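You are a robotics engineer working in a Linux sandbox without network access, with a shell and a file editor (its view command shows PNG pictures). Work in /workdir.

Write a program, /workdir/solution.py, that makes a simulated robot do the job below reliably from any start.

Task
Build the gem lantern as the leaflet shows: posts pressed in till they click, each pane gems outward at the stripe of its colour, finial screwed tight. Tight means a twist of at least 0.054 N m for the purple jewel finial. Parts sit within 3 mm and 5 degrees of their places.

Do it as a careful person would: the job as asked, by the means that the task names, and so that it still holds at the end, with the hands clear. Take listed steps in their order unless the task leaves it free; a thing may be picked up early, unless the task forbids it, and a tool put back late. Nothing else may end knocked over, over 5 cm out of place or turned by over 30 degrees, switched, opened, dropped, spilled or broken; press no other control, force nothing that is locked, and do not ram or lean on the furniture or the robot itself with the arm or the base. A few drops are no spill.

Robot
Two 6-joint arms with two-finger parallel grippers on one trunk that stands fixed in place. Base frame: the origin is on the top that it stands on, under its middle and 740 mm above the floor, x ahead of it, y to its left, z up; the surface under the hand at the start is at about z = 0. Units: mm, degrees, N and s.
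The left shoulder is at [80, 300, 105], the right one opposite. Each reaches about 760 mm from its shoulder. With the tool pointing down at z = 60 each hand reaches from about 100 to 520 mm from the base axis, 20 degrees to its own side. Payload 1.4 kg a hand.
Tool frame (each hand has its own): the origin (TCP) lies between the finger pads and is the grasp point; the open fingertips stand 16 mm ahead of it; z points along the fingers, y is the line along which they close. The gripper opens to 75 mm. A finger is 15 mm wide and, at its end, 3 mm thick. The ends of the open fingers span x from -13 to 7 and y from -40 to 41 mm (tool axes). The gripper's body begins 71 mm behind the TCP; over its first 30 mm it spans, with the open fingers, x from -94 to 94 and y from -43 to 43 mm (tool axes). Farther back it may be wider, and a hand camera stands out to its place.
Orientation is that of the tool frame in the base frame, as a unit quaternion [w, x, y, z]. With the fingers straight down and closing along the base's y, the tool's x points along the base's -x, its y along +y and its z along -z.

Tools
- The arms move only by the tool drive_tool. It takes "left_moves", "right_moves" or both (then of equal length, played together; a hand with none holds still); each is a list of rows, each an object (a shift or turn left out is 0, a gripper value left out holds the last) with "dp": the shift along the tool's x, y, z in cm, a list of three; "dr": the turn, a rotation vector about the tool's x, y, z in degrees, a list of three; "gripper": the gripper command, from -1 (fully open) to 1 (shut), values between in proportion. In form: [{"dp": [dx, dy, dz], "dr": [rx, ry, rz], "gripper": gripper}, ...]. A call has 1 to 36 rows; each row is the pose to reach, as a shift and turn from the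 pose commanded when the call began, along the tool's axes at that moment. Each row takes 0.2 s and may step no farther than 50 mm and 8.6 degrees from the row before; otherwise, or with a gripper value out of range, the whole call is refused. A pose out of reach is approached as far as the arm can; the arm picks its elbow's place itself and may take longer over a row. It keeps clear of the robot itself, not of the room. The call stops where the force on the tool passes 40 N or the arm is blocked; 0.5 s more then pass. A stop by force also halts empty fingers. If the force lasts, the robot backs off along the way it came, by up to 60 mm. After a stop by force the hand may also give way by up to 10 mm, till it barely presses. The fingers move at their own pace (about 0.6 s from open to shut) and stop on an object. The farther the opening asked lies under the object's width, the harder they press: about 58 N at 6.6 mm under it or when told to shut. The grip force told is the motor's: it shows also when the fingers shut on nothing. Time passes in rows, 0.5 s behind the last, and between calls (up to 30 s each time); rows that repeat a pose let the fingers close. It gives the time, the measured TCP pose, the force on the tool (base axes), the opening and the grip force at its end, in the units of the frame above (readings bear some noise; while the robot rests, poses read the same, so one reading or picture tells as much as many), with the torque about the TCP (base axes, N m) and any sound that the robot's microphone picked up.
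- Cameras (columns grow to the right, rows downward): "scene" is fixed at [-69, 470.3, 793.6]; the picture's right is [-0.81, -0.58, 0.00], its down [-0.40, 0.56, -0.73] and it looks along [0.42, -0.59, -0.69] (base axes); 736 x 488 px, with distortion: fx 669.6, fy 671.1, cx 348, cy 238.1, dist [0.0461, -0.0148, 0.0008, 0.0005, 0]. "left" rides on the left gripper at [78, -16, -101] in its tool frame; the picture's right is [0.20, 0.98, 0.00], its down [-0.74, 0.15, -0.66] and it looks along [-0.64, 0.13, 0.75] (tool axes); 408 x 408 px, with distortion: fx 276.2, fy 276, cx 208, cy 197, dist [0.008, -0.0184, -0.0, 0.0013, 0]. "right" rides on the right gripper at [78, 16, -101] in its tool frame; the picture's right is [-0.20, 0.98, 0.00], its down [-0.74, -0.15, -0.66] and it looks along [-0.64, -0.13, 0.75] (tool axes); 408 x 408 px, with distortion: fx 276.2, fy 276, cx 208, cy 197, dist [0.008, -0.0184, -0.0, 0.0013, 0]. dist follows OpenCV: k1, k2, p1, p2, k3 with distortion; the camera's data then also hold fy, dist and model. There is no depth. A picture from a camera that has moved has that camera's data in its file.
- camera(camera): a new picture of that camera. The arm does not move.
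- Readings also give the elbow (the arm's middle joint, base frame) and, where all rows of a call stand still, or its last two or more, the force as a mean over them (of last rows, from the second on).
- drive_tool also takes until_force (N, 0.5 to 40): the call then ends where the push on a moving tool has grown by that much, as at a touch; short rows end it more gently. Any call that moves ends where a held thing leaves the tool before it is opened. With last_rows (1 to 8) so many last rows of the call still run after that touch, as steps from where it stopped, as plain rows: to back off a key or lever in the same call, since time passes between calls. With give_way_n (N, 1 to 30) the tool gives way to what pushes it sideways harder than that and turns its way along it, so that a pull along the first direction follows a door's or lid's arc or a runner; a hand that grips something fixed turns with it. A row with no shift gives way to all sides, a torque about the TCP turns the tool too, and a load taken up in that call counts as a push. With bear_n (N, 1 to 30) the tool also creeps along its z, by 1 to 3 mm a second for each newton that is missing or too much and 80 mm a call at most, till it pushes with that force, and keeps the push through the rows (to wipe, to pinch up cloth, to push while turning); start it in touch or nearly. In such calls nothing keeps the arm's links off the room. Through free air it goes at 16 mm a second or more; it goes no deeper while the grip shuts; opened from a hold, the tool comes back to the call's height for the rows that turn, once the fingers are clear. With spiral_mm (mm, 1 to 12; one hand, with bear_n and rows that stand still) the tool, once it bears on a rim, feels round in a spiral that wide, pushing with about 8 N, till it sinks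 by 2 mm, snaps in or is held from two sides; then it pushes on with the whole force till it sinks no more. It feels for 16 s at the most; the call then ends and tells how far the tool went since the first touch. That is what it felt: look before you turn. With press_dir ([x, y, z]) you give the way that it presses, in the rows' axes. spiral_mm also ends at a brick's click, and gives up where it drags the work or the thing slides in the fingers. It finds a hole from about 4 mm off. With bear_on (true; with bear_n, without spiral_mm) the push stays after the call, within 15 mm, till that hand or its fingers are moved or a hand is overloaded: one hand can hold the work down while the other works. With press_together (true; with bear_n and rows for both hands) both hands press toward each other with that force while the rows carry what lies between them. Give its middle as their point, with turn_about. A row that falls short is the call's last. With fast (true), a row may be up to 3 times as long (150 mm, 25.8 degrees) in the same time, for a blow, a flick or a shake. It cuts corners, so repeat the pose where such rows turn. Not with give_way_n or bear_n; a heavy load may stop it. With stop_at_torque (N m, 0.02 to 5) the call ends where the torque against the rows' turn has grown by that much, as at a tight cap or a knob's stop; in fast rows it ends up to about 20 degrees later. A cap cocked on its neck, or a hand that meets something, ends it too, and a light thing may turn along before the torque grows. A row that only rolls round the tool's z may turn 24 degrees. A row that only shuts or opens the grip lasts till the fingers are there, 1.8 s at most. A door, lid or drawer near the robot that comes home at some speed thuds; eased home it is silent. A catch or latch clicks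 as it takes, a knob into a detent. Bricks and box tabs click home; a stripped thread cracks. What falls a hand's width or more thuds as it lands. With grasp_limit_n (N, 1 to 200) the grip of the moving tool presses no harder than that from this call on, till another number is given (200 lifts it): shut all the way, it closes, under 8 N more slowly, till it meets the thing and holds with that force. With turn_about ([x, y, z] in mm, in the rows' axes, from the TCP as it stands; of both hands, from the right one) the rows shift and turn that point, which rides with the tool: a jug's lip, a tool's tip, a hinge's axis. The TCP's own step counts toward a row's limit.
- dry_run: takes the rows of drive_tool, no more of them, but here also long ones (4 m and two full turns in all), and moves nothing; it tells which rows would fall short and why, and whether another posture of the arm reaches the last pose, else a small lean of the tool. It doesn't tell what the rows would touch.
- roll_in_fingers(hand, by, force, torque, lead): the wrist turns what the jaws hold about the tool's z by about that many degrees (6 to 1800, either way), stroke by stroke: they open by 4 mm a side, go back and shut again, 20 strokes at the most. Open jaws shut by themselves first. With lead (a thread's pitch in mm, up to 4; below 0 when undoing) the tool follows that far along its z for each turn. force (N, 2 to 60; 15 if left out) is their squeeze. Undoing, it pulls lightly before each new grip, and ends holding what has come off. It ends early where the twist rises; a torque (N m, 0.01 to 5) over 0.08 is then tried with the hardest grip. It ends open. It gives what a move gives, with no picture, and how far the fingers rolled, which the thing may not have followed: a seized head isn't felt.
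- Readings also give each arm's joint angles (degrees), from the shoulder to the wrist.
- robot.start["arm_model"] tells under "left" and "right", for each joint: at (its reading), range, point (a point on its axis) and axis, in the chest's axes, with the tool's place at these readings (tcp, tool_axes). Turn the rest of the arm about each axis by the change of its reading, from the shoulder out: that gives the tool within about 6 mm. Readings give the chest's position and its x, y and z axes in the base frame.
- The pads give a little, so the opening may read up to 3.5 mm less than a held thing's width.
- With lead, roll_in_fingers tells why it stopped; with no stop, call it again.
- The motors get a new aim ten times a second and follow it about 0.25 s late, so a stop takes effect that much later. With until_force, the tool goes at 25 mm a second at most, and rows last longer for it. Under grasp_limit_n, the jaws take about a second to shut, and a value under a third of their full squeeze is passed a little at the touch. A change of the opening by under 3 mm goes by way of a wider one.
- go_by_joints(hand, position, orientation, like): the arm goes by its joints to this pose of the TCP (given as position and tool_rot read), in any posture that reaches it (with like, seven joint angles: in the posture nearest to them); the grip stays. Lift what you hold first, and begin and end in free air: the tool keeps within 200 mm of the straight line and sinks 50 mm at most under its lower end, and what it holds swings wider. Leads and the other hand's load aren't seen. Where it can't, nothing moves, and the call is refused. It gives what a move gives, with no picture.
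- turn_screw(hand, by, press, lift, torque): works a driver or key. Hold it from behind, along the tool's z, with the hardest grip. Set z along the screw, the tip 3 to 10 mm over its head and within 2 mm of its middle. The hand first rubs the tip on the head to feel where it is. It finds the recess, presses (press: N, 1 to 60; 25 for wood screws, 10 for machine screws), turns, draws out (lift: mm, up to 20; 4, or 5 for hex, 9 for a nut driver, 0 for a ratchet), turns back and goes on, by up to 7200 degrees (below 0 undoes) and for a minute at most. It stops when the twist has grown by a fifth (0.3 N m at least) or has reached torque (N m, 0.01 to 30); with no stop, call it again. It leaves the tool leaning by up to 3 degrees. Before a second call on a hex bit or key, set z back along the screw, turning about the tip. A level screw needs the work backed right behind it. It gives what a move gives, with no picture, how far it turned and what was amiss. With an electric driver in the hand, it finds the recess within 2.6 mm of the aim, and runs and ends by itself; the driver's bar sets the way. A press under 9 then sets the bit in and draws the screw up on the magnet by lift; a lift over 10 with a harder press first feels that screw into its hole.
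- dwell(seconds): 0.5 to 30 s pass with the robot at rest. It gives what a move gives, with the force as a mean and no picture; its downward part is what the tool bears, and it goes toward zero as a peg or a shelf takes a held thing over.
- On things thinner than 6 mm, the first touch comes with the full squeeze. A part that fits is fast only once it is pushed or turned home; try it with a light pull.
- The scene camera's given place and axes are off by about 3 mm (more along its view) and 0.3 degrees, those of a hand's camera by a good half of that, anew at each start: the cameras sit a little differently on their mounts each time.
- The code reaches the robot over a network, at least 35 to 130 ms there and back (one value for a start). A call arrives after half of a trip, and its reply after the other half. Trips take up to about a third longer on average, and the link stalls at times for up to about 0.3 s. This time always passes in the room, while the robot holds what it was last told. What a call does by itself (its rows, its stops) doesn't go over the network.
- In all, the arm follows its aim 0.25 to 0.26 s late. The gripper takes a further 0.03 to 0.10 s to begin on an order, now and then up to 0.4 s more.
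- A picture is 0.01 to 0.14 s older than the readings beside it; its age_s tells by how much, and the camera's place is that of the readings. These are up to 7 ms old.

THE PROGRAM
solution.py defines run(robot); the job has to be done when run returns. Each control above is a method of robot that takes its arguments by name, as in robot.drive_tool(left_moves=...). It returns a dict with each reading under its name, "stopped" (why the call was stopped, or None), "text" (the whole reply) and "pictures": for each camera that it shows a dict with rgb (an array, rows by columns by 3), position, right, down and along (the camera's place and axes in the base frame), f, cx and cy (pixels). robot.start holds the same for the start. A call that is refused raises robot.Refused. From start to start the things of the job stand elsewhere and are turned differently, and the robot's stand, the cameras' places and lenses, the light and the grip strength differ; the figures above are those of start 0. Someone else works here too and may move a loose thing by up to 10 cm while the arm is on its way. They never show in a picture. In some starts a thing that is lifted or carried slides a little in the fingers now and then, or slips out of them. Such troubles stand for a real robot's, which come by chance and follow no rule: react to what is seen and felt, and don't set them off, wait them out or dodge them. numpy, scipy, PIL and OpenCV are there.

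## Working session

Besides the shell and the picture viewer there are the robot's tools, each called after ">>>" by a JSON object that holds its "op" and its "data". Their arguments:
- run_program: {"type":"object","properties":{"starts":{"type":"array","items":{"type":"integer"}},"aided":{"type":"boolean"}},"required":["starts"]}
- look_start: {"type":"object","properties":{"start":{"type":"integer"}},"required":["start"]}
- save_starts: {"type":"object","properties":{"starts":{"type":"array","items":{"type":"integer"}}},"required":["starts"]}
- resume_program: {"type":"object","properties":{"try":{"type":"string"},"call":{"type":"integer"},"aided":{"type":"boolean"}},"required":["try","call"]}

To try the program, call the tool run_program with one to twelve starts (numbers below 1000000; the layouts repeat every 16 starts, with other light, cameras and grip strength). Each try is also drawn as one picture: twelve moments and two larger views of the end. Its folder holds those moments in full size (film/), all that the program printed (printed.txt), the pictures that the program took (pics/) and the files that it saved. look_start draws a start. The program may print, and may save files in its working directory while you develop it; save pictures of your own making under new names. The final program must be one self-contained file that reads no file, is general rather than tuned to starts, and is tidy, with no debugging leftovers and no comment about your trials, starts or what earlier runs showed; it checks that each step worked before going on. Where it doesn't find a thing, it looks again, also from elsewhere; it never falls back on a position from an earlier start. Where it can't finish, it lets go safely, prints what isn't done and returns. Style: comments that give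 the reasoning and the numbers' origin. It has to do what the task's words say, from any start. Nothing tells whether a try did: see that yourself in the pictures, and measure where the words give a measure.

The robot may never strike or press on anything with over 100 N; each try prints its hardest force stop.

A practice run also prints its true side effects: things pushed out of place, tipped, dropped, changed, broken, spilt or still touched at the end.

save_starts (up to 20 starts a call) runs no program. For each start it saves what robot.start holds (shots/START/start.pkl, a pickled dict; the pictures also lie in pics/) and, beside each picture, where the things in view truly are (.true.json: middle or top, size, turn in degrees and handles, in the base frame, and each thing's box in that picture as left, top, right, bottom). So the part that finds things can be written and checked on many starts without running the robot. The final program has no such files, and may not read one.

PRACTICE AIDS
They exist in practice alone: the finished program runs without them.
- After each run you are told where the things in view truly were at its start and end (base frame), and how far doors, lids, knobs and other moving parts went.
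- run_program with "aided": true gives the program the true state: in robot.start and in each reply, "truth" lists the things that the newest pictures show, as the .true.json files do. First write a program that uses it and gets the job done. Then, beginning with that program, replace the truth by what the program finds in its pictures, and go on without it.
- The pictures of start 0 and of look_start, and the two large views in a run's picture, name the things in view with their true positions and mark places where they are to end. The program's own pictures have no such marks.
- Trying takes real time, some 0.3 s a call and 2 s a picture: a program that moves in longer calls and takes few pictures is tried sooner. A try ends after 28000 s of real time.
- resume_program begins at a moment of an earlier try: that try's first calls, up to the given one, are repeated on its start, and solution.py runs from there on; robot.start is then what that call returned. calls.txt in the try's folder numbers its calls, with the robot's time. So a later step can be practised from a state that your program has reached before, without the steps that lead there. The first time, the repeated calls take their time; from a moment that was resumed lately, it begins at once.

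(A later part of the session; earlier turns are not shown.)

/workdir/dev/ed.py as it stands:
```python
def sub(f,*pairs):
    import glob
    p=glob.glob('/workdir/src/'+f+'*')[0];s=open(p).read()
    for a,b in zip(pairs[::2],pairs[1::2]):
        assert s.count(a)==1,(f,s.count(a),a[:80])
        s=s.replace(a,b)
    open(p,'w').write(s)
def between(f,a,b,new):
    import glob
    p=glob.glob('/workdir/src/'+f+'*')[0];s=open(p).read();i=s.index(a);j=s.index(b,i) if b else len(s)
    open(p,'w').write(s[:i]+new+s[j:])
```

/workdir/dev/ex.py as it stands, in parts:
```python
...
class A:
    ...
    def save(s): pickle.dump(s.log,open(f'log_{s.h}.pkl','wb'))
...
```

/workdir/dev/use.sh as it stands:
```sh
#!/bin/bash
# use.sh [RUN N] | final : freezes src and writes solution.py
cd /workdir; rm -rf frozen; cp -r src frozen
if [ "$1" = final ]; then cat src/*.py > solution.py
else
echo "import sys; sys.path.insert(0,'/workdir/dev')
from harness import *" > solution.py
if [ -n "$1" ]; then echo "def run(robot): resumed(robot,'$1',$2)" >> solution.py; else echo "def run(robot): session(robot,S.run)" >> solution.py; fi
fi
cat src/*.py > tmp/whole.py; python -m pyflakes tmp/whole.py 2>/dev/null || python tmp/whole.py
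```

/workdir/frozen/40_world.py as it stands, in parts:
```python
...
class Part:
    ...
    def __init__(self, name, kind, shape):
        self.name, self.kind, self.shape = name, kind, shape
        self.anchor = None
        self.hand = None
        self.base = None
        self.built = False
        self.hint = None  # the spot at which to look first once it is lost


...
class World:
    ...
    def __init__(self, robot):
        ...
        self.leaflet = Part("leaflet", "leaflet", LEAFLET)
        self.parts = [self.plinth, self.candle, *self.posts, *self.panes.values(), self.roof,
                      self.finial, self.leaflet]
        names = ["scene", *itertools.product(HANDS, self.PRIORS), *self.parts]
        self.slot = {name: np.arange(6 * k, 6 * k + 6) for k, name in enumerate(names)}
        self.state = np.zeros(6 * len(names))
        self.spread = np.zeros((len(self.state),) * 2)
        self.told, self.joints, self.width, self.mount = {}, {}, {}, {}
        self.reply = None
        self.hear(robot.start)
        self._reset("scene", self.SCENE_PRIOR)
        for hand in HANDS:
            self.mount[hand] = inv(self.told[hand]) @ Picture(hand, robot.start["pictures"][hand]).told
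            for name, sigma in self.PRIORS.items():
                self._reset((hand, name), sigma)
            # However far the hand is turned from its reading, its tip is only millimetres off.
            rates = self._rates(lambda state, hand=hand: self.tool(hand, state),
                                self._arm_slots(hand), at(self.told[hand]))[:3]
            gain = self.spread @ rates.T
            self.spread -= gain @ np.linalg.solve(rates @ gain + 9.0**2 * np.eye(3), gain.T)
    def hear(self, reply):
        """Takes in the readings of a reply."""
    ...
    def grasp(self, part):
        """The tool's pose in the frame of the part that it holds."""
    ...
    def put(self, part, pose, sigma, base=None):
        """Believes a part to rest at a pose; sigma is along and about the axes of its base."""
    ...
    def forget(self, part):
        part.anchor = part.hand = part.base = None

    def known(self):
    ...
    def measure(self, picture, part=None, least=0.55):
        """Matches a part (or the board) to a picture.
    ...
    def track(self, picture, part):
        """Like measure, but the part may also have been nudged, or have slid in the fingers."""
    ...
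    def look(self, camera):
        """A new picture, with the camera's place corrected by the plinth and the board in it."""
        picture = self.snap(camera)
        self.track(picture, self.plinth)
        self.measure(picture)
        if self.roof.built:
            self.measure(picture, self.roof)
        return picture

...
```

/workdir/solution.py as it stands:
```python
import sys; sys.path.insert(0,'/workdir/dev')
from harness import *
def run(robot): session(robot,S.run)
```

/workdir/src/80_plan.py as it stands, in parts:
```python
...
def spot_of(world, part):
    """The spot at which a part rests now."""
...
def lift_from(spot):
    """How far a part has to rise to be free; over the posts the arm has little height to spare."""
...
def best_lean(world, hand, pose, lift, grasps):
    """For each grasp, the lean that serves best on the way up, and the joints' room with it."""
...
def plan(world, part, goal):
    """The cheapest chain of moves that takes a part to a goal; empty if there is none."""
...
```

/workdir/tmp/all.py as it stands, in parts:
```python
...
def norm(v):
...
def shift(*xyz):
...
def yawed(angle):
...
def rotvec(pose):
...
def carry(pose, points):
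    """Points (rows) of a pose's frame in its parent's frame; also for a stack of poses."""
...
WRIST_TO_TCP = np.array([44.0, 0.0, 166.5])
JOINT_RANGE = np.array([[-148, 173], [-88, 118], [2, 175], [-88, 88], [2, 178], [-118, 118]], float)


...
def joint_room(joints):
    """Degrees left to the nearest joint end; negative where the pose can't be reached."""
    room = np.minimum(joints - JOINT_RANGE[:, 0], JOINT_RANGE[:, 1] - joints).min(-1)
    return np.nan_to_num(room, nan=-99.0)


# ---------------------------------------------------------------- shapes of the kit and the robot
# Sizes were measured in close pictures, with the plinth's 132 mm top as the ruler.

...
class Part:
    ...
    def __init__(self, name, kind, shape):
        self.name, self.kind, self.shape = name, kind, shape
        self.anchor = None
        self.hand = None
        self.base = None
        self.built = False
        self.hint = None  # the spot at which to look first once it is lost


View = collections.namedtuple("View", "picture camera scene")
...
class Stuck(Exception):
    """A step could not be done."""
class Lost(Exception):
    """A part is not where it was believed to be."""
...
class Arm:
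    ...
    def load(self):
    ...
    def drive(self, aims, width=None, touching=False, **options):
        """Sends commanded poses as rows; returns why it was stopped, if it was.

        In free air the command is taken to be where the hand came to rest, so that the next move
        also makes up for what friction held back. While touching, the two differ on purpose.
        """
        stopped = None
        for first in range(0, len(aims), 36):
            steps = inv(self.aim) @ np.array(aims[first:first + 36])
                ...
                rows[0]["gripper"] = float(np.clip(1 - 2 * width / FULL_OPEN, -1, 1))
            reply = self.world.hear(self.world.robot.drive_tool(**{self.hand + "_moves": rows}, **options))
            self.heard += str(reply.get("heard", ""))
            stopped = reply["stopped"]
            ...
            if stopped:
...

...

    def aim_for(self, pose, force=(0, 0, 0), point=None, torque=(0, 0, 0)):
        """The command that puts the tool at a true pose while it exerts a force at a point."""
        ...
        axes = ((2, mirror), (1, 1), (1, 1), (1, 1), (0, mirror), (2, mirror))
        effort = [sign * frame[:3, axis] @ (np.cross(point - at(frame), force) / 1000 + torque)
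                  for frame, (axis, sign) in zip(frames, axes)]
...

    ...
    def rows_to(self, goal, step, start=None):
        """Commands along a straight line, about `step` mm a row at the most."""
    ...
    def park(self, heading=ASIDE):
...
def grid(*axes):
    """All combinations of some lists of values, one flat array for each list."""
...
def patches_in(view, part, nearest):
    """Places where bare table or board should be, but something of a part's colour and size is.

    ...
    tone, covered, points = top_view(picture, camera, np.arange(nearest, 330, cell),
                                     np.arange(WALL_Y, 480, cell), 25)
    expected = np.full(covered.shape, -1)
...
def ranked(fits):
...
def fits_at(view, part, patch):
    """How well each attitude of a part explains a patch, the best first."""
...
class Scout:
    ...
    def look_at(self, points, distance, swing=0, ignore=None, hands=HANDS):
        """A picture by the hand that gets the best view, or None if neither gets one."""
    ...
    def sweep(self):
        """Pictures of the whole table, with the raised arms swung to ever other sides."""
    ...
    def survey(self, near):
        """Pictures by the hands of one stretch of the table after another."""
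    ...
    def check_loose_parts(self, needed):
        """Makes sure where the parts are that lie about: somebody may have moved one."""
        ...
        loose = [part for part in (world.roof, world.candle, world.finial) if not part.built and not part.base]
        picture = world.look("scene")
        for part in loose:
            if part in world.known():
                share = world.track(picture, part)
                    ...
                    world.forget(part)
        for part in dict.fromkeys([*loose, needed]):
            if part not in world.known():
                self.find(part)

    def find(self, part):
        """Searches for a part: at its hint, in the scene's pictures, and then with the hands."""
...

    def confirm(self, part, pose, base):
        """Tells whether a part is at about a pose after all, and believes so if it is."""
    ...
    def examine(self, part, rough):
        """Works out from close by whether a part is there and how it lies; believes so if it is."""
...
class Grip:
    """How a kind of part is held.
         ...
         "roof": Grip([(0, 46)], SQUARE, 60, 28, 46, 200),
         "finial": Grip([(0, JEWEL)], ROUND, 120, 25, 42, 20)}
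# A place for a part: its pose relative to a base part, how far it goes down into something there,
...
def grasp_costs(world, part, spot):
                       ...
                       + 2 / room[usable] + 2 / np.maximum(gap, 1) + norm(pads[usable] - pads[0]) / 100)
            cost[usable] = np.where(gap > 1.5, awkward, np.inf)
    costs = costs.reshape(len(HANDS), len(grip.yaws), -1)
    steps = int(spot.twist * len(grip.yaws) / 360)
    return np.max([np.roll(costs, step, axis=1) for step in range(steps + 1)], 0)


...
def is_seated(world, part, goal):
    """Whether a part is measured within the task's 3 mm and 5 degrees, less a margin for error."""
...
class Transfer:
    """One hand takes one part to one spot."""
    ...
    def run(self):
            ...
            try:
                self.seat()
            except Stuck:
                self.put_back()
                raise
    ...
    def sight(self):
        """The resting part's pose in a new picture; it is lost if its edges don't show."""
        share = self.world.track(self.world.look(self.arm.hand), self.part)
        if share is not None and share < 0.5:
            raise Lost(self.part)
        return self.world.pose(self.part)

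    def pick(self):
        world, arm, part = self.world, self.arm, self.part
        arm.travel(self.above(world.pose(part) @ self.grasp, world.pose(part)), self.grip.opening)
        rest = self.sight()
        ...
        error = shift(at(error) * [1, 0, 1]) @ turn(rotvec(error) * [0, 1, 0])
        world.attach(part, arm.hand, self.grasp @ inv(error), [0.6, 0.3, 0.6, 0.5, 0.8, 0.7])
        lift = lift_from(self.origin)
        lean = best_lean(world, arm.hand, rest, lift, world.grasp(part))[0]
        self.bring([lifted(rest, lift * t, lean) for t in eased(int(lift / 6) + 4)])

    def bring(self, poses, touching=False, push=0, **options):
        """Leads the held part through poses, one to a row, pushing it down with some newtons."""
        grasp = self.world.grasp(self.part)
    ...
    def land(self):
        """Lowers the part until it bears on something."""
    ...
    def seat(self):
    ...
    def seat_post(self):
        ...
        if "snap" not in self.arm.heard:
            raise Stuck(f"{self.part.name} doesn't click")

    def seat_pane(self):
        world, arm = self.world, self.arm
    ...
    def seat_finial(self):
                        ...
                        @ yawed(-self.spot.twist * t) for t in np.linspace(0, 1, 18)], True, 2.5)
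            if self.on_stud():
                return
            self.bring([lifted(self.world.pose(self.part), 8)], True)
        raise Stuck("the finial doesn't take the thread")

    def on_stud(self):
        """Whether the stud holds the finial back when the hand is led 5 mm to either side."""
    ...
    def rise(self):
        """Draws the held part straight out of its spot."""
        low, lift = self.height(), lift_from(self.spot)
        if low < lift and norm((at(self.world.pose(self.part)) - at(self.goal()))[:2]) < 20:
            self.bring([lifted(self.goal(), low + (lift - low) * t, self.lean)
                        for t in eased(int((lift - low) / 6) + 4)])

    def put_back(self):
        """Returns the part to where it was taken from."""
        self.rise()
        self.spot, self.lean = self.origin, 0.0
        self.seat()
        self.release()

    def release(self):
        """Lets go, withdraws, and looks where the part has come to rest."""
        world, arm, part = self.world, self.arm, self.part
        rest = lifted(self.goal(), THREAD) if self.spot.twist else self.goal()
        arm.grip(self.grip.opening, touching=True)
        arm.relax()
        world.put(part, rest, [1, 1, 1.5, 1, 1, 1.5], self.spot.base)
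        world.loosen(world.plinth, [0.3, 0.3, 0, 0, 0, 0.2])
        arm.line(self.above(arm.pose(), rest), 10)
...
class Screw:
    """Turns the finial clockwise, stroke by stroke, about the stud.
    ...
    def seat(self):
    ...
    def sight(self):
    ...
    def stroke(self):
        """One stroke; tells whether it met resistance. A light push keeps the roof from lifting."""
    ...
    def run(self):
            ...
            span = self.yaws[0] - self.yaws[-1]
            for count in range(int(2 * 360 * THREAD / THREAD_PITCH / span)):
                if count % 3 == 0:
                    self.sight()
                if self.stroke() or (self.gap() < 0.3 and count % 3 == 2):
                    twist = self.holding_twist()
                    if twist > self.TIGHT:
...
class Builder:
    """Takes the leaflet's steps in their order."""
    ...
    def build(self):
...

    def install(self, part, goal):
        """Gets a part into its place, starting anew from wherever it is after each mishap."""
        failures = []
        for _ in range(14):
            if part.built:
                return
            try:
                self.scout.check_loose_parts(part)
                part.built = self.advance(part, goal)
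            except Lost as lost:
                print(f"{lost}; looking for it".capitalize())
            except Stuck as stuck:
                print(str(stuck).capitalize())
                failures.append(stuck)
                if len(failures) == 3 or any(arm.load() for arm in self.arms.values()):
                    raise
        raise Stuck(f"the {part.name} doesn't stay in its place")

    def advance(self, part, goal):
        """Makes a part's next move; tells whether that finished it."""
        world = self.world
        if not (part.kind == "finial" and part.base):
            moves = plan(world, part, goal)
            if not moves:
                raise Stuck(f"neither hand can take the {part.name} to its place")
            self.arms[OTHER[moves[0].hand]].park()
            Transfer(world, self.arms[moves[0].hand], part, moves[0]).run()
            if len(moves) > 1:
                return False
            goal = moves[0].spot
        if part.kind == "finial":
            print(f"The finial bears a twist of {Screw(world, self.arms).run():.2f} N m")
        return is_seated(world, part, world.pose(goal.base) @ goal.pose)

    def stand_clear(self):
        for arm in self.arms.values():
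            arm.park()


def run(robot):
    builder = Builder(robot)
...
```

```bash
cd /workdir/dev && cat > e30.py <<'E'
from ed import *
sub('10','''JOINT_RANGE = np.array([[-148, 173], [-88, 118], [2, 175], [-88, 88], [2, 178], [-118, 118]], float)
''','''# The elbow stays 14 degrees short of straight, where forces reckoned from the motors grow without bound.
JOINT_RANGE = np.array([[-148, 173], [-88, 118], [28, 175], [-88, 88], [2, 178], [-118, 118]], float)
''','''    """Degrees left to the nearest joint end; negative where the pose can't be reached."""
    room = np.minimum(joints - JOINT_RANGE[:, 0], JOINT_RANGE[:, 1] - joints).min(-1)
    return np.nan_to_num(room, nan=-99.0)
''','''    """Degrees left to the nearest joint end; negative where the pose can't be reached.

    Those of a stretching elbow count a quarter, as they add little to the reach.
    """
    room = np.minimum((joints - JOINT_RANGE[:, 0]) * [1, 1, 0.25, 1, 1, 1], JOINT_RANGE[:, 1] - joints)
    return np.nan_to_num(room.min(-1), nan=-99.0)
''')
sub('40','''        self.hint = None  # the spot at which to look first once it is lost
''','''        self.hint = None  # the spot at which to look first once it is lost
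        self.failed = []  # moves that got stuck
''')
sub('70','np.arange(WALL_Y, 480, cell)','np.arange(WALL_Y, BOARD_Y[1] + 35, cell)')
sub('80','''"finial": Grip([(0, JEWEL)], ROUND, 120, 25, 42, 20)}''','''"finial": Grip([(0, JEWEL), (-3, JEWEL), (3, JEWEL)], ROUND, 120, 25, 42, 20)}''',
'''            cost[usable] = np.where(gap > 1.5, awkward, np.inf)
''','''            cost[usable] = np.where(gap > 1.5, awkward, np.inf)
        for move in part.failed:
            if move.hand == hand:
                cost += 0.5 + 1.5 * (norm(rotvec(inv(move.grasp) @ grasps)) < 12)
''')
between('75','    def find(self, part):','    def confirm(','''    def sightings_in(self, picture, part):
        """Fits that may be a part, the best first."""
        view = self.world.view(picture)
        fits = [fits_at(view, part, patch)[0] for patch in patches_in(view, part, self.world.stand[0, 3])]
        return ranked(one for one in fits if one.merit > 7 and one.share > 0.62)

    def sightings(self, part, near):
        """Clear sightings in the scene's pictures, then doubtful ones, then those of the hands."""
        doubtful = []
        for picture in self.sweep():
            fits = self.sightings_in(picture, part)
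            doubtful += fits
            yield from (one for one in fits if one.merit > 14)
        yield from ranked(doubtful)
        for picture in self.survey(near):
            yield from self.sightings_in(picture, part)

    def find(self, part):
        """Searches for a part, at its hint first."""
        near = np.zeros(3)
        if part.hint:
            pose = self.world.pose(part.hint.base) @ part.hint.pose
            if self.confirm(part, pose, part.hint.base):
                return
            near = at(pose)
        tried = []
        for sighting in self.sightings(part, near):
            place = carry(sighting.pose, part.shape.bulk)
            if all(norm(place - old) > 25 for old in tried):
                tried.append(place)
                if self.examine(part, sighting.pose):
                    return
        raise Stuck(f"the {part.name} is nowhere to be seen")

''')
E
python e30.py && cat t22.py t23.py t18.py
```

```text
from lib import *
rng=np.random.default_rng(1)
for s in map(int,sys.argv[1:]):
    w=ideal_world(s);out=[]
    for h in HANDS:
        w.state[w.slot[h,'offset']]=rng.choice([-1,1],6)*rng.uniform(.5,1,6)*[.4,.5,1.2,3.2,1.8,4.5];w.state[w.slot[h,'sag']]=[0,.35,.15,.4,-.3,0]
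    def put(p,sp): w.put(p,w.pose(sp.base)@sp.pose,[.1]*6,sp.base);p.built=True
    put(w.candle, Spot(w.plinth, shift(0, 0, -RECESS_DEPTH), RECESS_DEPTH))
    for post, quarter in zip(w.posts, (3, 2, 0, 1)): put(post, Spot(w.plinth, QUARTERS[quarter] @ shift(SOCKET, SOCKET, 0), TENON))
    B=Builder.__new__(Builder);B.world=w
    def awk(c):
        m=plan(w,w.panes[c],slot(w,c));return len(m),sum(x.cost for x in m)
    for step in (("yellow", "blue"), ("red", "green")):
        for c in min(itertools.permutations(step),key=B.effort):
            m=plan(w,w.panes[c],slot(w,c));put(w.panes[c],slot(w,c))
            out.append(c[0].upper()+' '+('+'.join('%s%.1f%s(%d,%d)'%(x.hand[0],x.cost,'' if x.spot.base else 'H',180-tilt_of(x.grasp),best_lean(w,x.hand,w.pose(x.spot.base)@x.spot.pose,lift_from(x.spot),x.grasp)[0]) for x in m) or 'NONE'))
    print(s,' '.join(out))
from lib import *
exec(open('t18.py').read().split('for s in (')[0])
for s in (3,10):
  for tilt in (90.,72.):
   for flip in (0,180):
    w=ideal_world(s);place(w,s)
    def put(p,sp): w.put(p,w.pose(sp.base)@sp.pose,[.1]*6,sp.base);p.built=True
    put(w.candle, Spot(w.plinth, shift(0, 0, -RECESS_DEPTH), RECESS_DEPTH))
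    for post, quarter in zip(w.posts, (3, 2, 0, 1)): put(post, Spot(w.plinth, QUARTERS[quarter] @ shift(SOCKET, SOCKET, 0), TENON))
    for c in w.panes: put(w.panes[c],slot(w,c))
    put(w.roof, Spot(w.plinth, shift(0, 0, POST_HEIGHT - TRAY_DEPTH), TRAY_DEPTH))
    c=carry(w.pose(w.finial),FINIAL.bulk);w.put(w.finial,resting(FINIAL,shift(c)@yawed(90+flip)@about(1,tilt)@shift(-FINIAL.bulk)),[.1]*6)
    m=plan(w,w.finial, Spot(w.roof, shift(0, 0, KNOB_TOP), STUD, 60))
    print(s,c,tilt,flip,[(x.hand,round(x.cost,1),round(180-tilt_of(x.grasp)),round(tilt_of(x.spot.pose)),at(x.spot.pose)) for x in m])
from lib import *
import time
def place(w,s):
    for t in truth_things(s):
        for p in (w.candle,w.roof,w.finial):
            if p.name in t['name']:
                P=w.stand@shift(t['centre'])@yawed(t['yaw'])@about(1,90. if t.get('tilt',0)>45 else 0.)@shift(-p.shape.middle)
                w.put(p,resting(p.shape,P),[.1]*6)
for s in (1,3,4,5,6,7,10,11,12,13,14):
    w=ideal_world(s);place(w,s);out=[];t0=time.time()
    def inst(p,g):
        if p.anchor is None: out.append('?');m=None
        else:
            m=plan(w,p,g);out.append('+'.join('%s%.1f'%(x.hand[0],x.cost)+(('(%d,%d,%d)'%(180-tilt_of(x.grasp),at(x.grasp)[2],best_lean(w,x.hand,w.pose(x.spot.base)@x.spot.pose,108,x.grasp)[0])) if p.kind=='pane' else '') for x in m) or 'NONE')
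        sp=m[-1].spot if m else g
        w.put(p,w.pose(sp.base)@sp.pose,[.1]*6,sp.base);p.built=True
    inst(w.candle, Spot(w.plinth, shift(0, 0, -RECESS_DEPTH), RECESS_DEPTH))
    for post, quarter in zip(w.posts, (3, 2, 0, 1)): inst(post, Spot(w.plinth, QUARTERS[quarter] @ shift(SOCKET, SOCKET, 0), TENON))
    def awk(c):
        m=plan(w,w.panes[c],slot(w,c));return len(m),sum(x.cost for x in m)
    for step in (("yellow", "blue"), ("red", "green")):
        for c in sorted(step,key=awk,reverse=True): out.append(c[0].upper());inst(w.panes[c],slot(w,c))
    inst(w.roof, Spot(w.plinth, shift(0, 0, POST_HEIGHT - TRAY_DEPTH), TRAY_DEPTH))
    inst(w.finial, Spot(w.roof, shift(0, 0, KNOB_TOP), STUD, 60))
    sc=Screw.__new__(Screw);sc.world=w;sc.finial=w.finial;b=max(sc.strokes(),key=lambda s:s[0])
    print(s,' '.join(out),'screw',b[1],b[2],b[3][[0,-1]].round(),'%.0fs'%(time.time()-t0))
```

```bash
cd /workdir && for k in plinth board roof "post [1-4]" pane candle finial; do echo "$k: $(cat runs/01[89]*/out.txt | grep -oE "^ +([a-z]+ )?$k [01]\.[0-9]+" | awk '{print int($NF*10)}' | sort -n | uniq -c | awk '{printf "%s:%s ",$2,$1}')"; done; grep -nE "^ +plinth 0\.[0-5]" runs/01[89]*/out.txt | cut -d: -f1 | uniq -c
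```

```text
plinth: 0:2 1:7 2:1 4:2 6:11 7:20 8:31 9:408 10:181 
board: 5:5 6:20 7:48 8:221 9:639 10:54 
roof: 2:1 3:1 7:3 8:147 9:154 10:1 
post [1-4]: 7:3 8:114 9:188 
pane: 4:2 5:6 6:12 7:94 8:163 9:120 10:31 
candle: 2:1 5:3 6:10 7:37 8:41 9:10 
finial: 7:63 8:187 9:50 
     12 runs/018_start0/out.txt
```

```bash
cd /workdir/dev && grep -c "failed" ../src/40_world.py ../src/80_plan.py && cat > e31.py <<'E'
from ed import *
sub('40','''        self.built = False
''','''        self.built = False
        self.fast = False  # its catch or thread has taken, so it must not be lifted again
''','''        self.reply = None
        self.hear(robot.start)
''','''        self.reply = None
        self.plinth_gone = False
        self.hear(robot.start)
''','''        self.track(picture, self.plinth)
        self.measure(picture)
''','''        share = self.track(picture, self.plinth)
        if share is not None:
            self.plinth_gone = share < 0.45
        self.measure(picture)
''')
sub('60','''            reply = self.world.hear(self.world.robot.drive_tool(**{self.hand + "_moves": rows}, **options))
            self.heard''','''            try:
                reply = self.world.robot.drive_tool(**{self.hand + "_moves": rows}, **options)
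            except self.world.robot.Refused as refusal:
                raise Stuck(f"a move was refused: {refusal}") from None
            self.world.hear(reply)
            self.heard''','''    def aim_for(self, pose,''','''    def set_down(self):
        """Lowers the held part straight down until it touches something."""
        part = self.load()
        height = carry(self.world.pose(part), part.shape.corners)[:, 2].min()
        self.drive(self.rows_to(shift(-height * UP) @ self.aim, 5), touching=True, until_force=8)

    def aim_for(self, pose,''','force=(0, 0, 0), point=None, torque=(0, 0, 0)):','force=(0, 0, 0), point=None):',
'(np.cross(point - at(frame), force) / 1000 + torque)','np.cross(point - at(frame), force) / 1000')
sub('85','''            try:
                self.seat()
            except Stuck:''','''            try:
                self.lift()
                self.seat()
            except Stuck:''','''0.5, 0.8, 0.7])
        lift = lift_from(self.origin)
        lean = best_lean(world, arm.hand, rest, lift, world.grasp(part))[0]
''','''0.5, 0.8, 0.7])

    def lift(self):
        world = self.world
        rest, lift = world.pose(self.origin.base) @ self.origin.pose, lift_from(self.origin)
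        lean = best_lean(world, self.arm.hand, rest, lift, world.grasp(self.part))[0]
''','''        self.world.track(self.world.look(self.arm.hand), self.part)

    def height''','''        self.world.track(self.world.look(self.arm.hand), self.part)
        if self.spot.base and self.world.plinth_gone:
            raise Stuck("the plinth is not where it was")

    def over_spot(self):
        return norm((at(self.world.pose(self.part)) - at(self.goal()))[:2]) < 20

    def height''','''            raise Stuck(f"{self.part.name} doesn't click")
''','''            raise Stuck(f"{self.part.name} doesn't click")
        self.part.fast = True
''','''            if self.on_stud():
                return
''','''            if self.on_stud():
                self.part.fast = True
                return
''','''        if low < lift and norm((at(self.world.pose(self.part)) - at(self.goal()))[:2]) < 20:
''','''        if low < lift and self.over_spot():
''')
between('85','    def put_back(self):','    def release(','''    def put_back(self):
        """Returns the part to where it was taken from, or else sets it down where it is."""
        try:
            self.rise()
            self.spot, self.lean = self.origin, 0.0
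            if self.over_spot() and self.height() < max(self.spot.depth - 5, 5):
                self.land()
            else:
                self.seat()
        except Stuck:
            self.arm.set_down()
            raise Lost(self.part) from None
        self.release()

''')
sub('40','''        part.anchor = part.hand = part.base = None
''','''        part.anchor = part.hand = part.base = None
''')
sub('90','''            for count in range(int(2 * 360 * THREAD / THREAD_PITCH / span)):
                if count % 3 == 0:
                    self.sight()
                if self.stroke() or (self.gap() < 0.3 and count % 3 == 2):
''','''            stalls = 0
            for count in range(int(2 * 360 * THREAD / THREAD_PITCH / span)):
                if count % 3 == 0:
                    self.sight()
                stalls = stalls + 1 if self.stroke() else 0
                # While a gap still shows, a single stop is only the friction in the wrist.
                if stalls >= (1 if self.gap() < 1.5 else 3) or (self.gap() < 0.3 and count % 3 == 2):
''')
sub('75','''        picture = world.look("scene")
        for part in loose:
''','''        picture = world.look("scene")
        for part in loose:
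''','''        for part in dict.fromkeys([*loose, needed]):
''','''        if world.plinth_gone:
            self.find_plinth()
        for part in dict.fromkeys([*loose, needed]):
''','''    def sightings_in(self''','''    def find_plinth(self):
        """Searches round the plinth's last place; whatever stands on it has gone along."""
        world = self.world
        last = world.pose(world.plinth)
        for picture in self.sweep():
            shares = {}
            before = world.state.copy(), world.spread.copy()
            for x, y, yaw in zip(*grid(range(-100, 101, 25), range(-100, 101, 25), (0, -25, 25))):
                if np.hypot(x, y) < 115:
                    world.put(world.plinth, shift(x, y, 0) @ last @ yawed(yaw), [10, 10, 2, 2, 2, 10])
                    shares[x, y, yaw] = (world.measure(picture, world.plinth) or 0, world.pose(world.plinth))
                    world.state, world.spread = before[0].copy(), before[1].copy()
            share, pose = max(shares.values(), key=lambda one: one[0])
            world.put(world.plinth, pose if share > 0.7 else last, [2, 2, 1, 1, 1, 2])
            if share > 0.7:
                world.plinth_gone = False
                self.look_at([at(pose) + 50 * UP], 150, 0, world.plinth)
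                return
        raise Stuck("the plinth is nowhere to be seen")

    def sightings_in(self''')
between('95','    def install(self','ZZZ' if 0 else None,'''    def install(self, part, goal):
        """Gets a part into its place, starting anew from wherever it is after each mishap."""
        failures = 0
        for _ in range(14):
            if part.built:
                return
            try:
                self.scout.check_loose_parts(part)
                part.built = self.advance(part, goal)
            except Lost as lost:
                print(f"{lost}; looking for it".capitalize())
            except Stuck as stuck:
                print(str(stuck).capitalize())
                failures += 1
                if failures == 4:
                    raise
        raise Stuck(f"the {part.name} doesn't stay in its place")

    def advance(self, part, goal):
        """Makes a part's next move; tells whether that finished it."""
        world = self.world
        if not (part.fast and part.base):
            moves = plan(world, part, goal)
            if not moves:
                raise Stuck(f"neither hand can take the {part.name} to its place")
            part.fast = False
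            try:
                self.arms[OTHER[moves[0].hand]].park()
                Transfer(world, self.arms[moves[0].hand], part, moves[0]).run()
            except Stuck:
                part.failed.append(moves[0])
                raise
            if len(moves) > 1:
                return False
            goal = moves[0].spot
        if part.kind == "finial":
            print(f"The finial bears a twist of {Screw(world, self.arms).run():.2f} N m")
        return part.kind == "post" or self.check_seat(part, goal)

    def check_seat(self, part, goal):
        """Whether a part sits in its place. One view may mislead, so a no gets two more."""
        world = self.world
        pose, part.hint = world.pose(goal.base) @ goal.pose, spot_of(world, part)
        return is_seated(world, part, pose) or (self.scout.confirm(part, pose, goal.base)
                                                and is_seated(world, part, pose))

    def stand_clear(self):
        for arm in self.arms.values():
            try:
                arm.park()
            except Stuck as stuck:
                print(str(stuck).capitalize())


def run(robot):
    builder = Builder(robot)
    try:
        builder.build()
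    except Stuck as stuck:
        print(f"Gave up: {stuck}")
    builder.stand_clear()
    world = builder.world
    missing = [part.name for part in world.parts if not part.built and part is not world.leaflet]
    print("Not done: " + ", ".join(missing) if missing else "Done: the lantern is built")
''')
E
python e31.py && (python t22.py 0 1 3 4 5 6 13 & python t18.py; wait; python t23.py)
```

```text
../src/40_world.py:1
../src/80_plan.py:1
0 Y r1.4(15,0) B l0.7H(0,0)+r2.9(35,-3) R r2.7(5,9) G r1.1(20,0)
1 Y r1.7(20,-3) B l1.0H(0,0)+r3.6(35,-9) G r1.2(20,0) R r0.8H(5,0)+r2.3(20,9)
3 Y l0.9H(0,0)+l2.3(25,9) B l4.2(30,-9) R r1.4(15,3) G r1.1(20,0)
4 Y l1.1(20,0) B l1.3(20,-3) R r1.9(25,6) G r0.7H(5,0)+r2.1(25,6)
5 Y l1.2(20,0) B l1.5(20,-3) R r1.5(25,0) G r2.9(15,9)
6 Y l1.1(20,0) B l1.3(20,-3) R r2.3(35,0) G l1.6(15,-3)
13 B l2.5(25,-9) Y l0.5H(0,0)+l1.5(20,6) R r1.6(20,3) G r1.5(20,3)
1 r0.6 r0.6 r0.6 r0.8 r0.9 B l1.0(0,72,-9)+r4.0(35,80,-9) Y r1.6(15,71,-3) R r3.6(0,52,9) G r1.1(20,71,0) r0.7 r1.4 screw right 25 [ 73. -32.] 8s
3 r0.6 r0.7 r1.0 l1.2 l0.7 B l2.4(25,71,-9)+r1.7(25,71,-3) Y r3.9(25,91,-3) R r1.6(15,61,3) G r1.2(20,71,0) r1.0 r3.6 screw right 30 [ 98. -22.] 9s
4 l0.7 l0.7 l0.6 l0.6 l0.5 B l1.6(20,71,-6) Y l1.2(20,71,0) G r1.2(0,72,-9)+r1.9(25,71,6) R r1.9(25,71,6) l1.2 l2.4 screw left 30 [ 21. -99.] 9s
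5 r0.7 l0.9 l0.6 l0.6 l0.5 B l1.6(25,71,-3) Y l1.4(20,71,0) G r3.0(10,61,9) R r1.4(20,71,3) r1.2 r1.8 screw left 25 [  7. -98.] 5s
6 r1.1 l0.6 l0.6 l0.6 l0.5 B l1.5(20,71,-6) Y l1.2(20,71,0) R r2.3(35,80,0) G l1.7(20,81,-3) l0.9 l2.1 screw left 25 [ 15. -90.] 5s
7 r0.7 r0.6 r0.6 r0.8 r0.9 B l1.0(0,72,-9)+r4.0(35,80,-9) Y r1.6(15,71,-3) R r3.6(0,52,9) G r1.1(20,71,0) r0.7 r1.4 screw right 25 [ 73. -32.] 7s
10 r0.6 r0.6 r0.6 r0.8 r0.9 B l1.0(0,72,-9)+r4.0(35,80,-9) Y r1.6(15,71,-3) R r3.6(0,52,9) G r1.1(20,71,0) r0.7 r1.8+r3.1 screw right 25 [ 73. -32.] 10s
11 r2.9 r0.6 r0.6 r0.8 r0.9 B l1.0(0,72,-9)+r4.0(35,80,-9) Y r1.6(15,71,-3) R r3.6(0,52,9) G r1.1(20,71,0) r1.0 r1.4 screw right 25 [ 73. -32.] 7s
12 l0.6 l0.9 l0.6 l0.6 l0.5 B l1.6(25,71,-3) Y l1.4(20,71,0) G r3.0(10,61,9) R r1.4(20,71,3) r1.2 r2.0 screw left 25 [  7. -98.] 5s
13 r0.6 r1.0 l1.0 l0.9 l0.6 Y l3.9(10,51,9) B l2.6(25,71,-9) R r1.3(20,71,0) G r1.3(20,71,0) r1.0 ? screw right 25 [97. -8.] 4s
14 r0.6 r0.7 r1.0 l1.2 l0.7 B l2.4(25,71,-9)+r1.7(25,71,-3) Y r3.9(25,91,-3) R r1.6(15,61,3) G r1.2(20,71,0) r0.9 r1.4 screw right 30 [ 98. -22.] 9s
3 [ -46.5  -476.84   12.  ] 90.0 0 [('right', np.float64(1.2), 75, 90, array([ -20. , -139.5,   21. ])), ('right', np.float64(2.9), 50, 0, array([ 0.,  0., 54.]))]
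3 [ -46.5  -476.84   12.  ] 90.0 180 [('right', np.float64(1.2), 105, 90, array([-177.75,  149.75,   12.  ])), ('left', np.float64(3.1), 60, 0, array([ 0.,  0., 54.]))]
3 [ -46.5  -476.84   12.  ] 72.0 0 [('right', np.float64(1.1), 55, 72, array([ -20.  , -140.5 ,   17.08])), ('right', np.float64(2.1), 40, 0, array([ 0.,  0., 54.]))]
3 [ -46.5  -476.84   12.  ] 72.0 180 [('right', np.float64(1.1), 90, 72, array([-176.88,  150.25,    8.08])), ('left', np.float64(2.2), 45, 0, array([ 0.,  0., 54.]))]
10 [ -13.53 -478.55   12.  ] 90.0 0 [('right', np.float64(2.9), 45, 0, array([ -20., -160.,    9.])), ('right', np.float64(1.4), 25, 0, array([ 0.,  0., 54.]))]
10 [ -13.53 -478.55   12.  ] 90.0 180 [('right', np.float64(1.4), 105, 90, array([-177.75,  270.25,   12.  ])), ('right', np.float64(3.1), 60, 0, array([ 0.,  0., 54.]))]
10 [ -13.53 -478.55   12.  ] 72.0 0 [('right', np.float64(1.1), 55, 72, array([  -3.12, -150.25,   17.08])), ('right', np.float64(2.1), 35, 0, array([ 0.,  0., 54.]))]
10 [ -13.53 -478.55   12.  ] 72.0 180 [('right', np.float64(1.3), 90, 72, array([-176.88,  269.75,    8.08])), ('right', np.float64(2.1), 40, 0, array([ 0.,  0., 54.]))]
```

```bash
cd /workdir && dev/use.sh final && wc solution.py && awk 'length>110' solution.py | wc -l
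```

```text
  2179  12290 102829 solution.py
4
```

>>> {"op": "run_program", "data": {"starts": [14,15]}}

```text
start 14: the program ran to its end; ended at 1056 s after 520 calls; force stops 0; side effects: none; picture: runs/020_start14/film.png
truly, at the start (base frame, mm): battery candle middle [89.0, -108.0, 29.0], turned 103.0 degrees; blue gem pane middle [403.0, 205.0, 58.0], turned -90.0 degrees; yellow gem pane middle [403.0, 85.0, 58.0], turned -90.0 degrees; green gem pane middle [403.0, -295.0, 58.0], turned -90.0 degrees; red gem pane middle [403.0, -415.0, 58.0], turned -90.0 degrees; black lantern roof middle [196.0, -378.0, 38.0], turned 91.0 degrees; grooved corner post middle [260.0, 210.0, 70.0], turned -90.0 degrees; grooved corner post middle [260.0, 160.0, 70.0], turned -90.0 degrees; grooved corner post middle [260.0, 110.0, 70.0], turned -90.0 degrees; grooved corner post middle [260.0, 60.0, 70.0], turned -90.0 degrees; purple jewel finial middle [369.0, -458.0, 25.0], turned 124.0 degrees; white washing basket middle [415.0, 440.0, 30.0], turned -90.0 degrees; pink t-shirt middle [314.0, 435.0, 36.0], its own corners (two of the hem, then the upper outer ends) [[307.0, 499.0, 5.0], [294.0, 467.0, 6.0], [333.0, 357.0, 5.0], [282.0, 513.0, 6.0]], the middle of its top edge [346.0, 494.0, 37.0], 20% lying open; yellow t-shirt middle [558.0, 435.0, 36.0], its own corners (two of the hem, then the upper outer ends) [[551.0, 499.0, 5.0], [538.0, 467.0, 6.0], [577.0, 357.0, 5.0], [526.0, 513.0, 6.0]], the middle of its top edge [590.0, 494.0, 37.0], 20% lying open; black lantern plinth middle [310.0, -105.0, 21.0], turned -90.0 degrees; lantern project board middle [345.0, -105.0, 16.0], turned -90.0 degrees
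truly, at the end (base frame, mm): battery candle middle [309.0, -105.0, 54.0], turned 174.0 degrees; blue gem pane middle [356.0, -106.0, 82.0], turned 90.0 degrees; yellow gem pane middle [310.0, -59.0, 82.0], turned 180.0 degrees; red gem pane middle [264.0, -105.0, 82.0], turned -91.0 degrees; black lantern roof middle [310.0, -105.0, 156.0], turned -1.0 degrees; grooved corner post middle [265.0, -60.0, 77.0], turned 179.0 degrees; grooved corner post middle [355.0, -60.0, 77.0], turned -90.0 degrees; grooved corner post middle [264.0, -150.0, 77.0], turned 179.0 degrees; grooved corner post middle [354.0, -150.0, 77.0], turned -180.0 degrees; purple jewel finial middle [310.0, -105.0, 195.0], turned 172.0 degrees; pink t-shirt middle [314.0, 435.0, 36.0], its own corners (two of the hem, then the upper outer ends) [[307.0, 499.0, 5.0], [294.0, 467.0, 6.0], [333.0, 357.0, 5.0], [282.0, 513.0, 6.0]], the middle of its top edge [346.0, 494.0, 37.0], 20% lying open; white washing basket middle [415.0, 440.0, 30.0], turned -90.0 degrees; black lantern plinth middle [309.0, -105.0, 21.0], turned -90.0 degrees; yellow t-shirt middle [558.0, 435.0, 36.0], its own corners (two of the hem, then the upper outer ends) [[551.0, 499.0, 5.0], [538.0, 467.0, 6.0], [577.0, 357.0, 5.0], [526.0, 513.0, 6.0]], the middle of its top edge [590.0, 494.0, 37.0], 20% lying open
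The finial bears a twist of 0.15 N m
Done: the lantern is built

start 15: the program ran to its end; ended at 933 s after 461 calls; force stops 0; side effects: none; picture: runs/020_start15/film.png
truly, at the start (base frame, mm): battery candle middle [424.0, -312.0, 38.0], turned -104.0 degrees; blue gem pane middle [403.0, 105.0, 58.0], turned -90.0 degrees; yellow gem pane middle [403.0, -15.0, 58.0], turned -90.0 degrees; green gem pane middle [403.0, -395.0, 58.0], turned -90.0 degrees; red gem pane middle [403.0, -515.0, 58.0], turned -90.0 degrees; black lantern roof middle [187.0, -483.0, 38.0], turned 29.0 degrees; grooved corner post middle [260.0, 110.0, 70.0], turned -90.0 degrees; grooved corner post middle [260.0, 60.0, 70.0], turned -90.0 degrees; grooved corner post middle [260.0, 10.0, 70.0], turned -90.0 degrees; grooved corner post middle [260.0, -40.0, 70.0], turned -90.0 degrees; purple jewel finial middle [284.0, -618.0, 16.0], turned 165.0 degrees; white washing basket middle [415.0, 340.0, 30.0], turned -90.0 degrees; pink t-shirt middle [314.0, 335.0, 36.0], its own corners (two of the hem, then the upper outer ends) [[307.0, 399.0, 5.0], [294.0, 367.0, 6.0], [333.0, 257.0, 5.0], [282.0, 413.0, 6.0]], the middle of its top edge [346.0, 394.0, 37.0], 20% lying open; black lantern plinth middle [310.0, -205.0, 21.0], turned -90.0 degrees; lantern project board middle [345.0, -205.0, 16.0], turned -90.0 degrees; yellow t-shirt middle [558.0, 335.0, 36.0], its own corners (two of the hem, then the upper outer ends) [[551.0, 399.0, 5.0], [538.0, 367.0, 6.0], [577.0, 257.0, 5.0], [526.0, 413.0, 6.0]], the middle of its top edge [590.0, 394.0, 37.0], 20% lying open
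truly, at the end (base frame, mm): blue gem pane middle [356.0, -206.0, 82.0], turned 90.0 degrees; red gem pane middle [264.0, -205.0, 82.0], turned -90.0 degrees; black lantern roof middle [310.0, -205.0, 156.0], turned 179.0 degrees; grooved corner post middle [265.0, -160.0, 77.0], turned 0.0 degrees; grooved corner post middle [265.0, -250.0, 77.0], turned -90.0 degrees; purple jewel finial middle [310.0, -205.0, 195.0], turned -67.0 degrees; pink t-shirt middle [314.0, 335.0, 36.0], its own corners (two of the hem, then the upper outer ends) [[307.0, 399.0, 5.0], [294.0, 367.0, 6.0], [333.0, 257.0, 5.0], [282.0, 413.0, 6.0]], the middle of its top edge [346.0, 394.0, 37.0], 20% lying open; black lantern plinth middle [310.0, -205.0, 21.0], turned -90.0 degrees; white washing basket middle [415.0, 340.0, 30.0], turned -90.0 degrees; lantern project board middle [345.0, -205.0, 16.0], turned -90.0 degrees; yellow t-shirt middle [558.0, 335.0, 36.0], its own corners (two of the hem, then the upper outer ends) [[551.0, 399.0, 5.0], [538.0, 367.0, 6.0], [577.0, 257.0, 5.0], [526.0, 413.0, 6.0]], the middle of its top edge [590.0, 394.0, 37.0], 20% lying open
The finial bears a twist of 0.17 N m
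Done: the lantern is built
```

```bash
cd /workdir && cp solution.py tmp/solution_020.py && dev/use.sh && python -c "
from PIL import Image
im=Image.open('runs/020_start15/film.png');print(im.size);w,h=im.size
im.resize((1300,int(h*1300/w))).save('tmp/a.png')"
```

```text
(1280, 1000)
```

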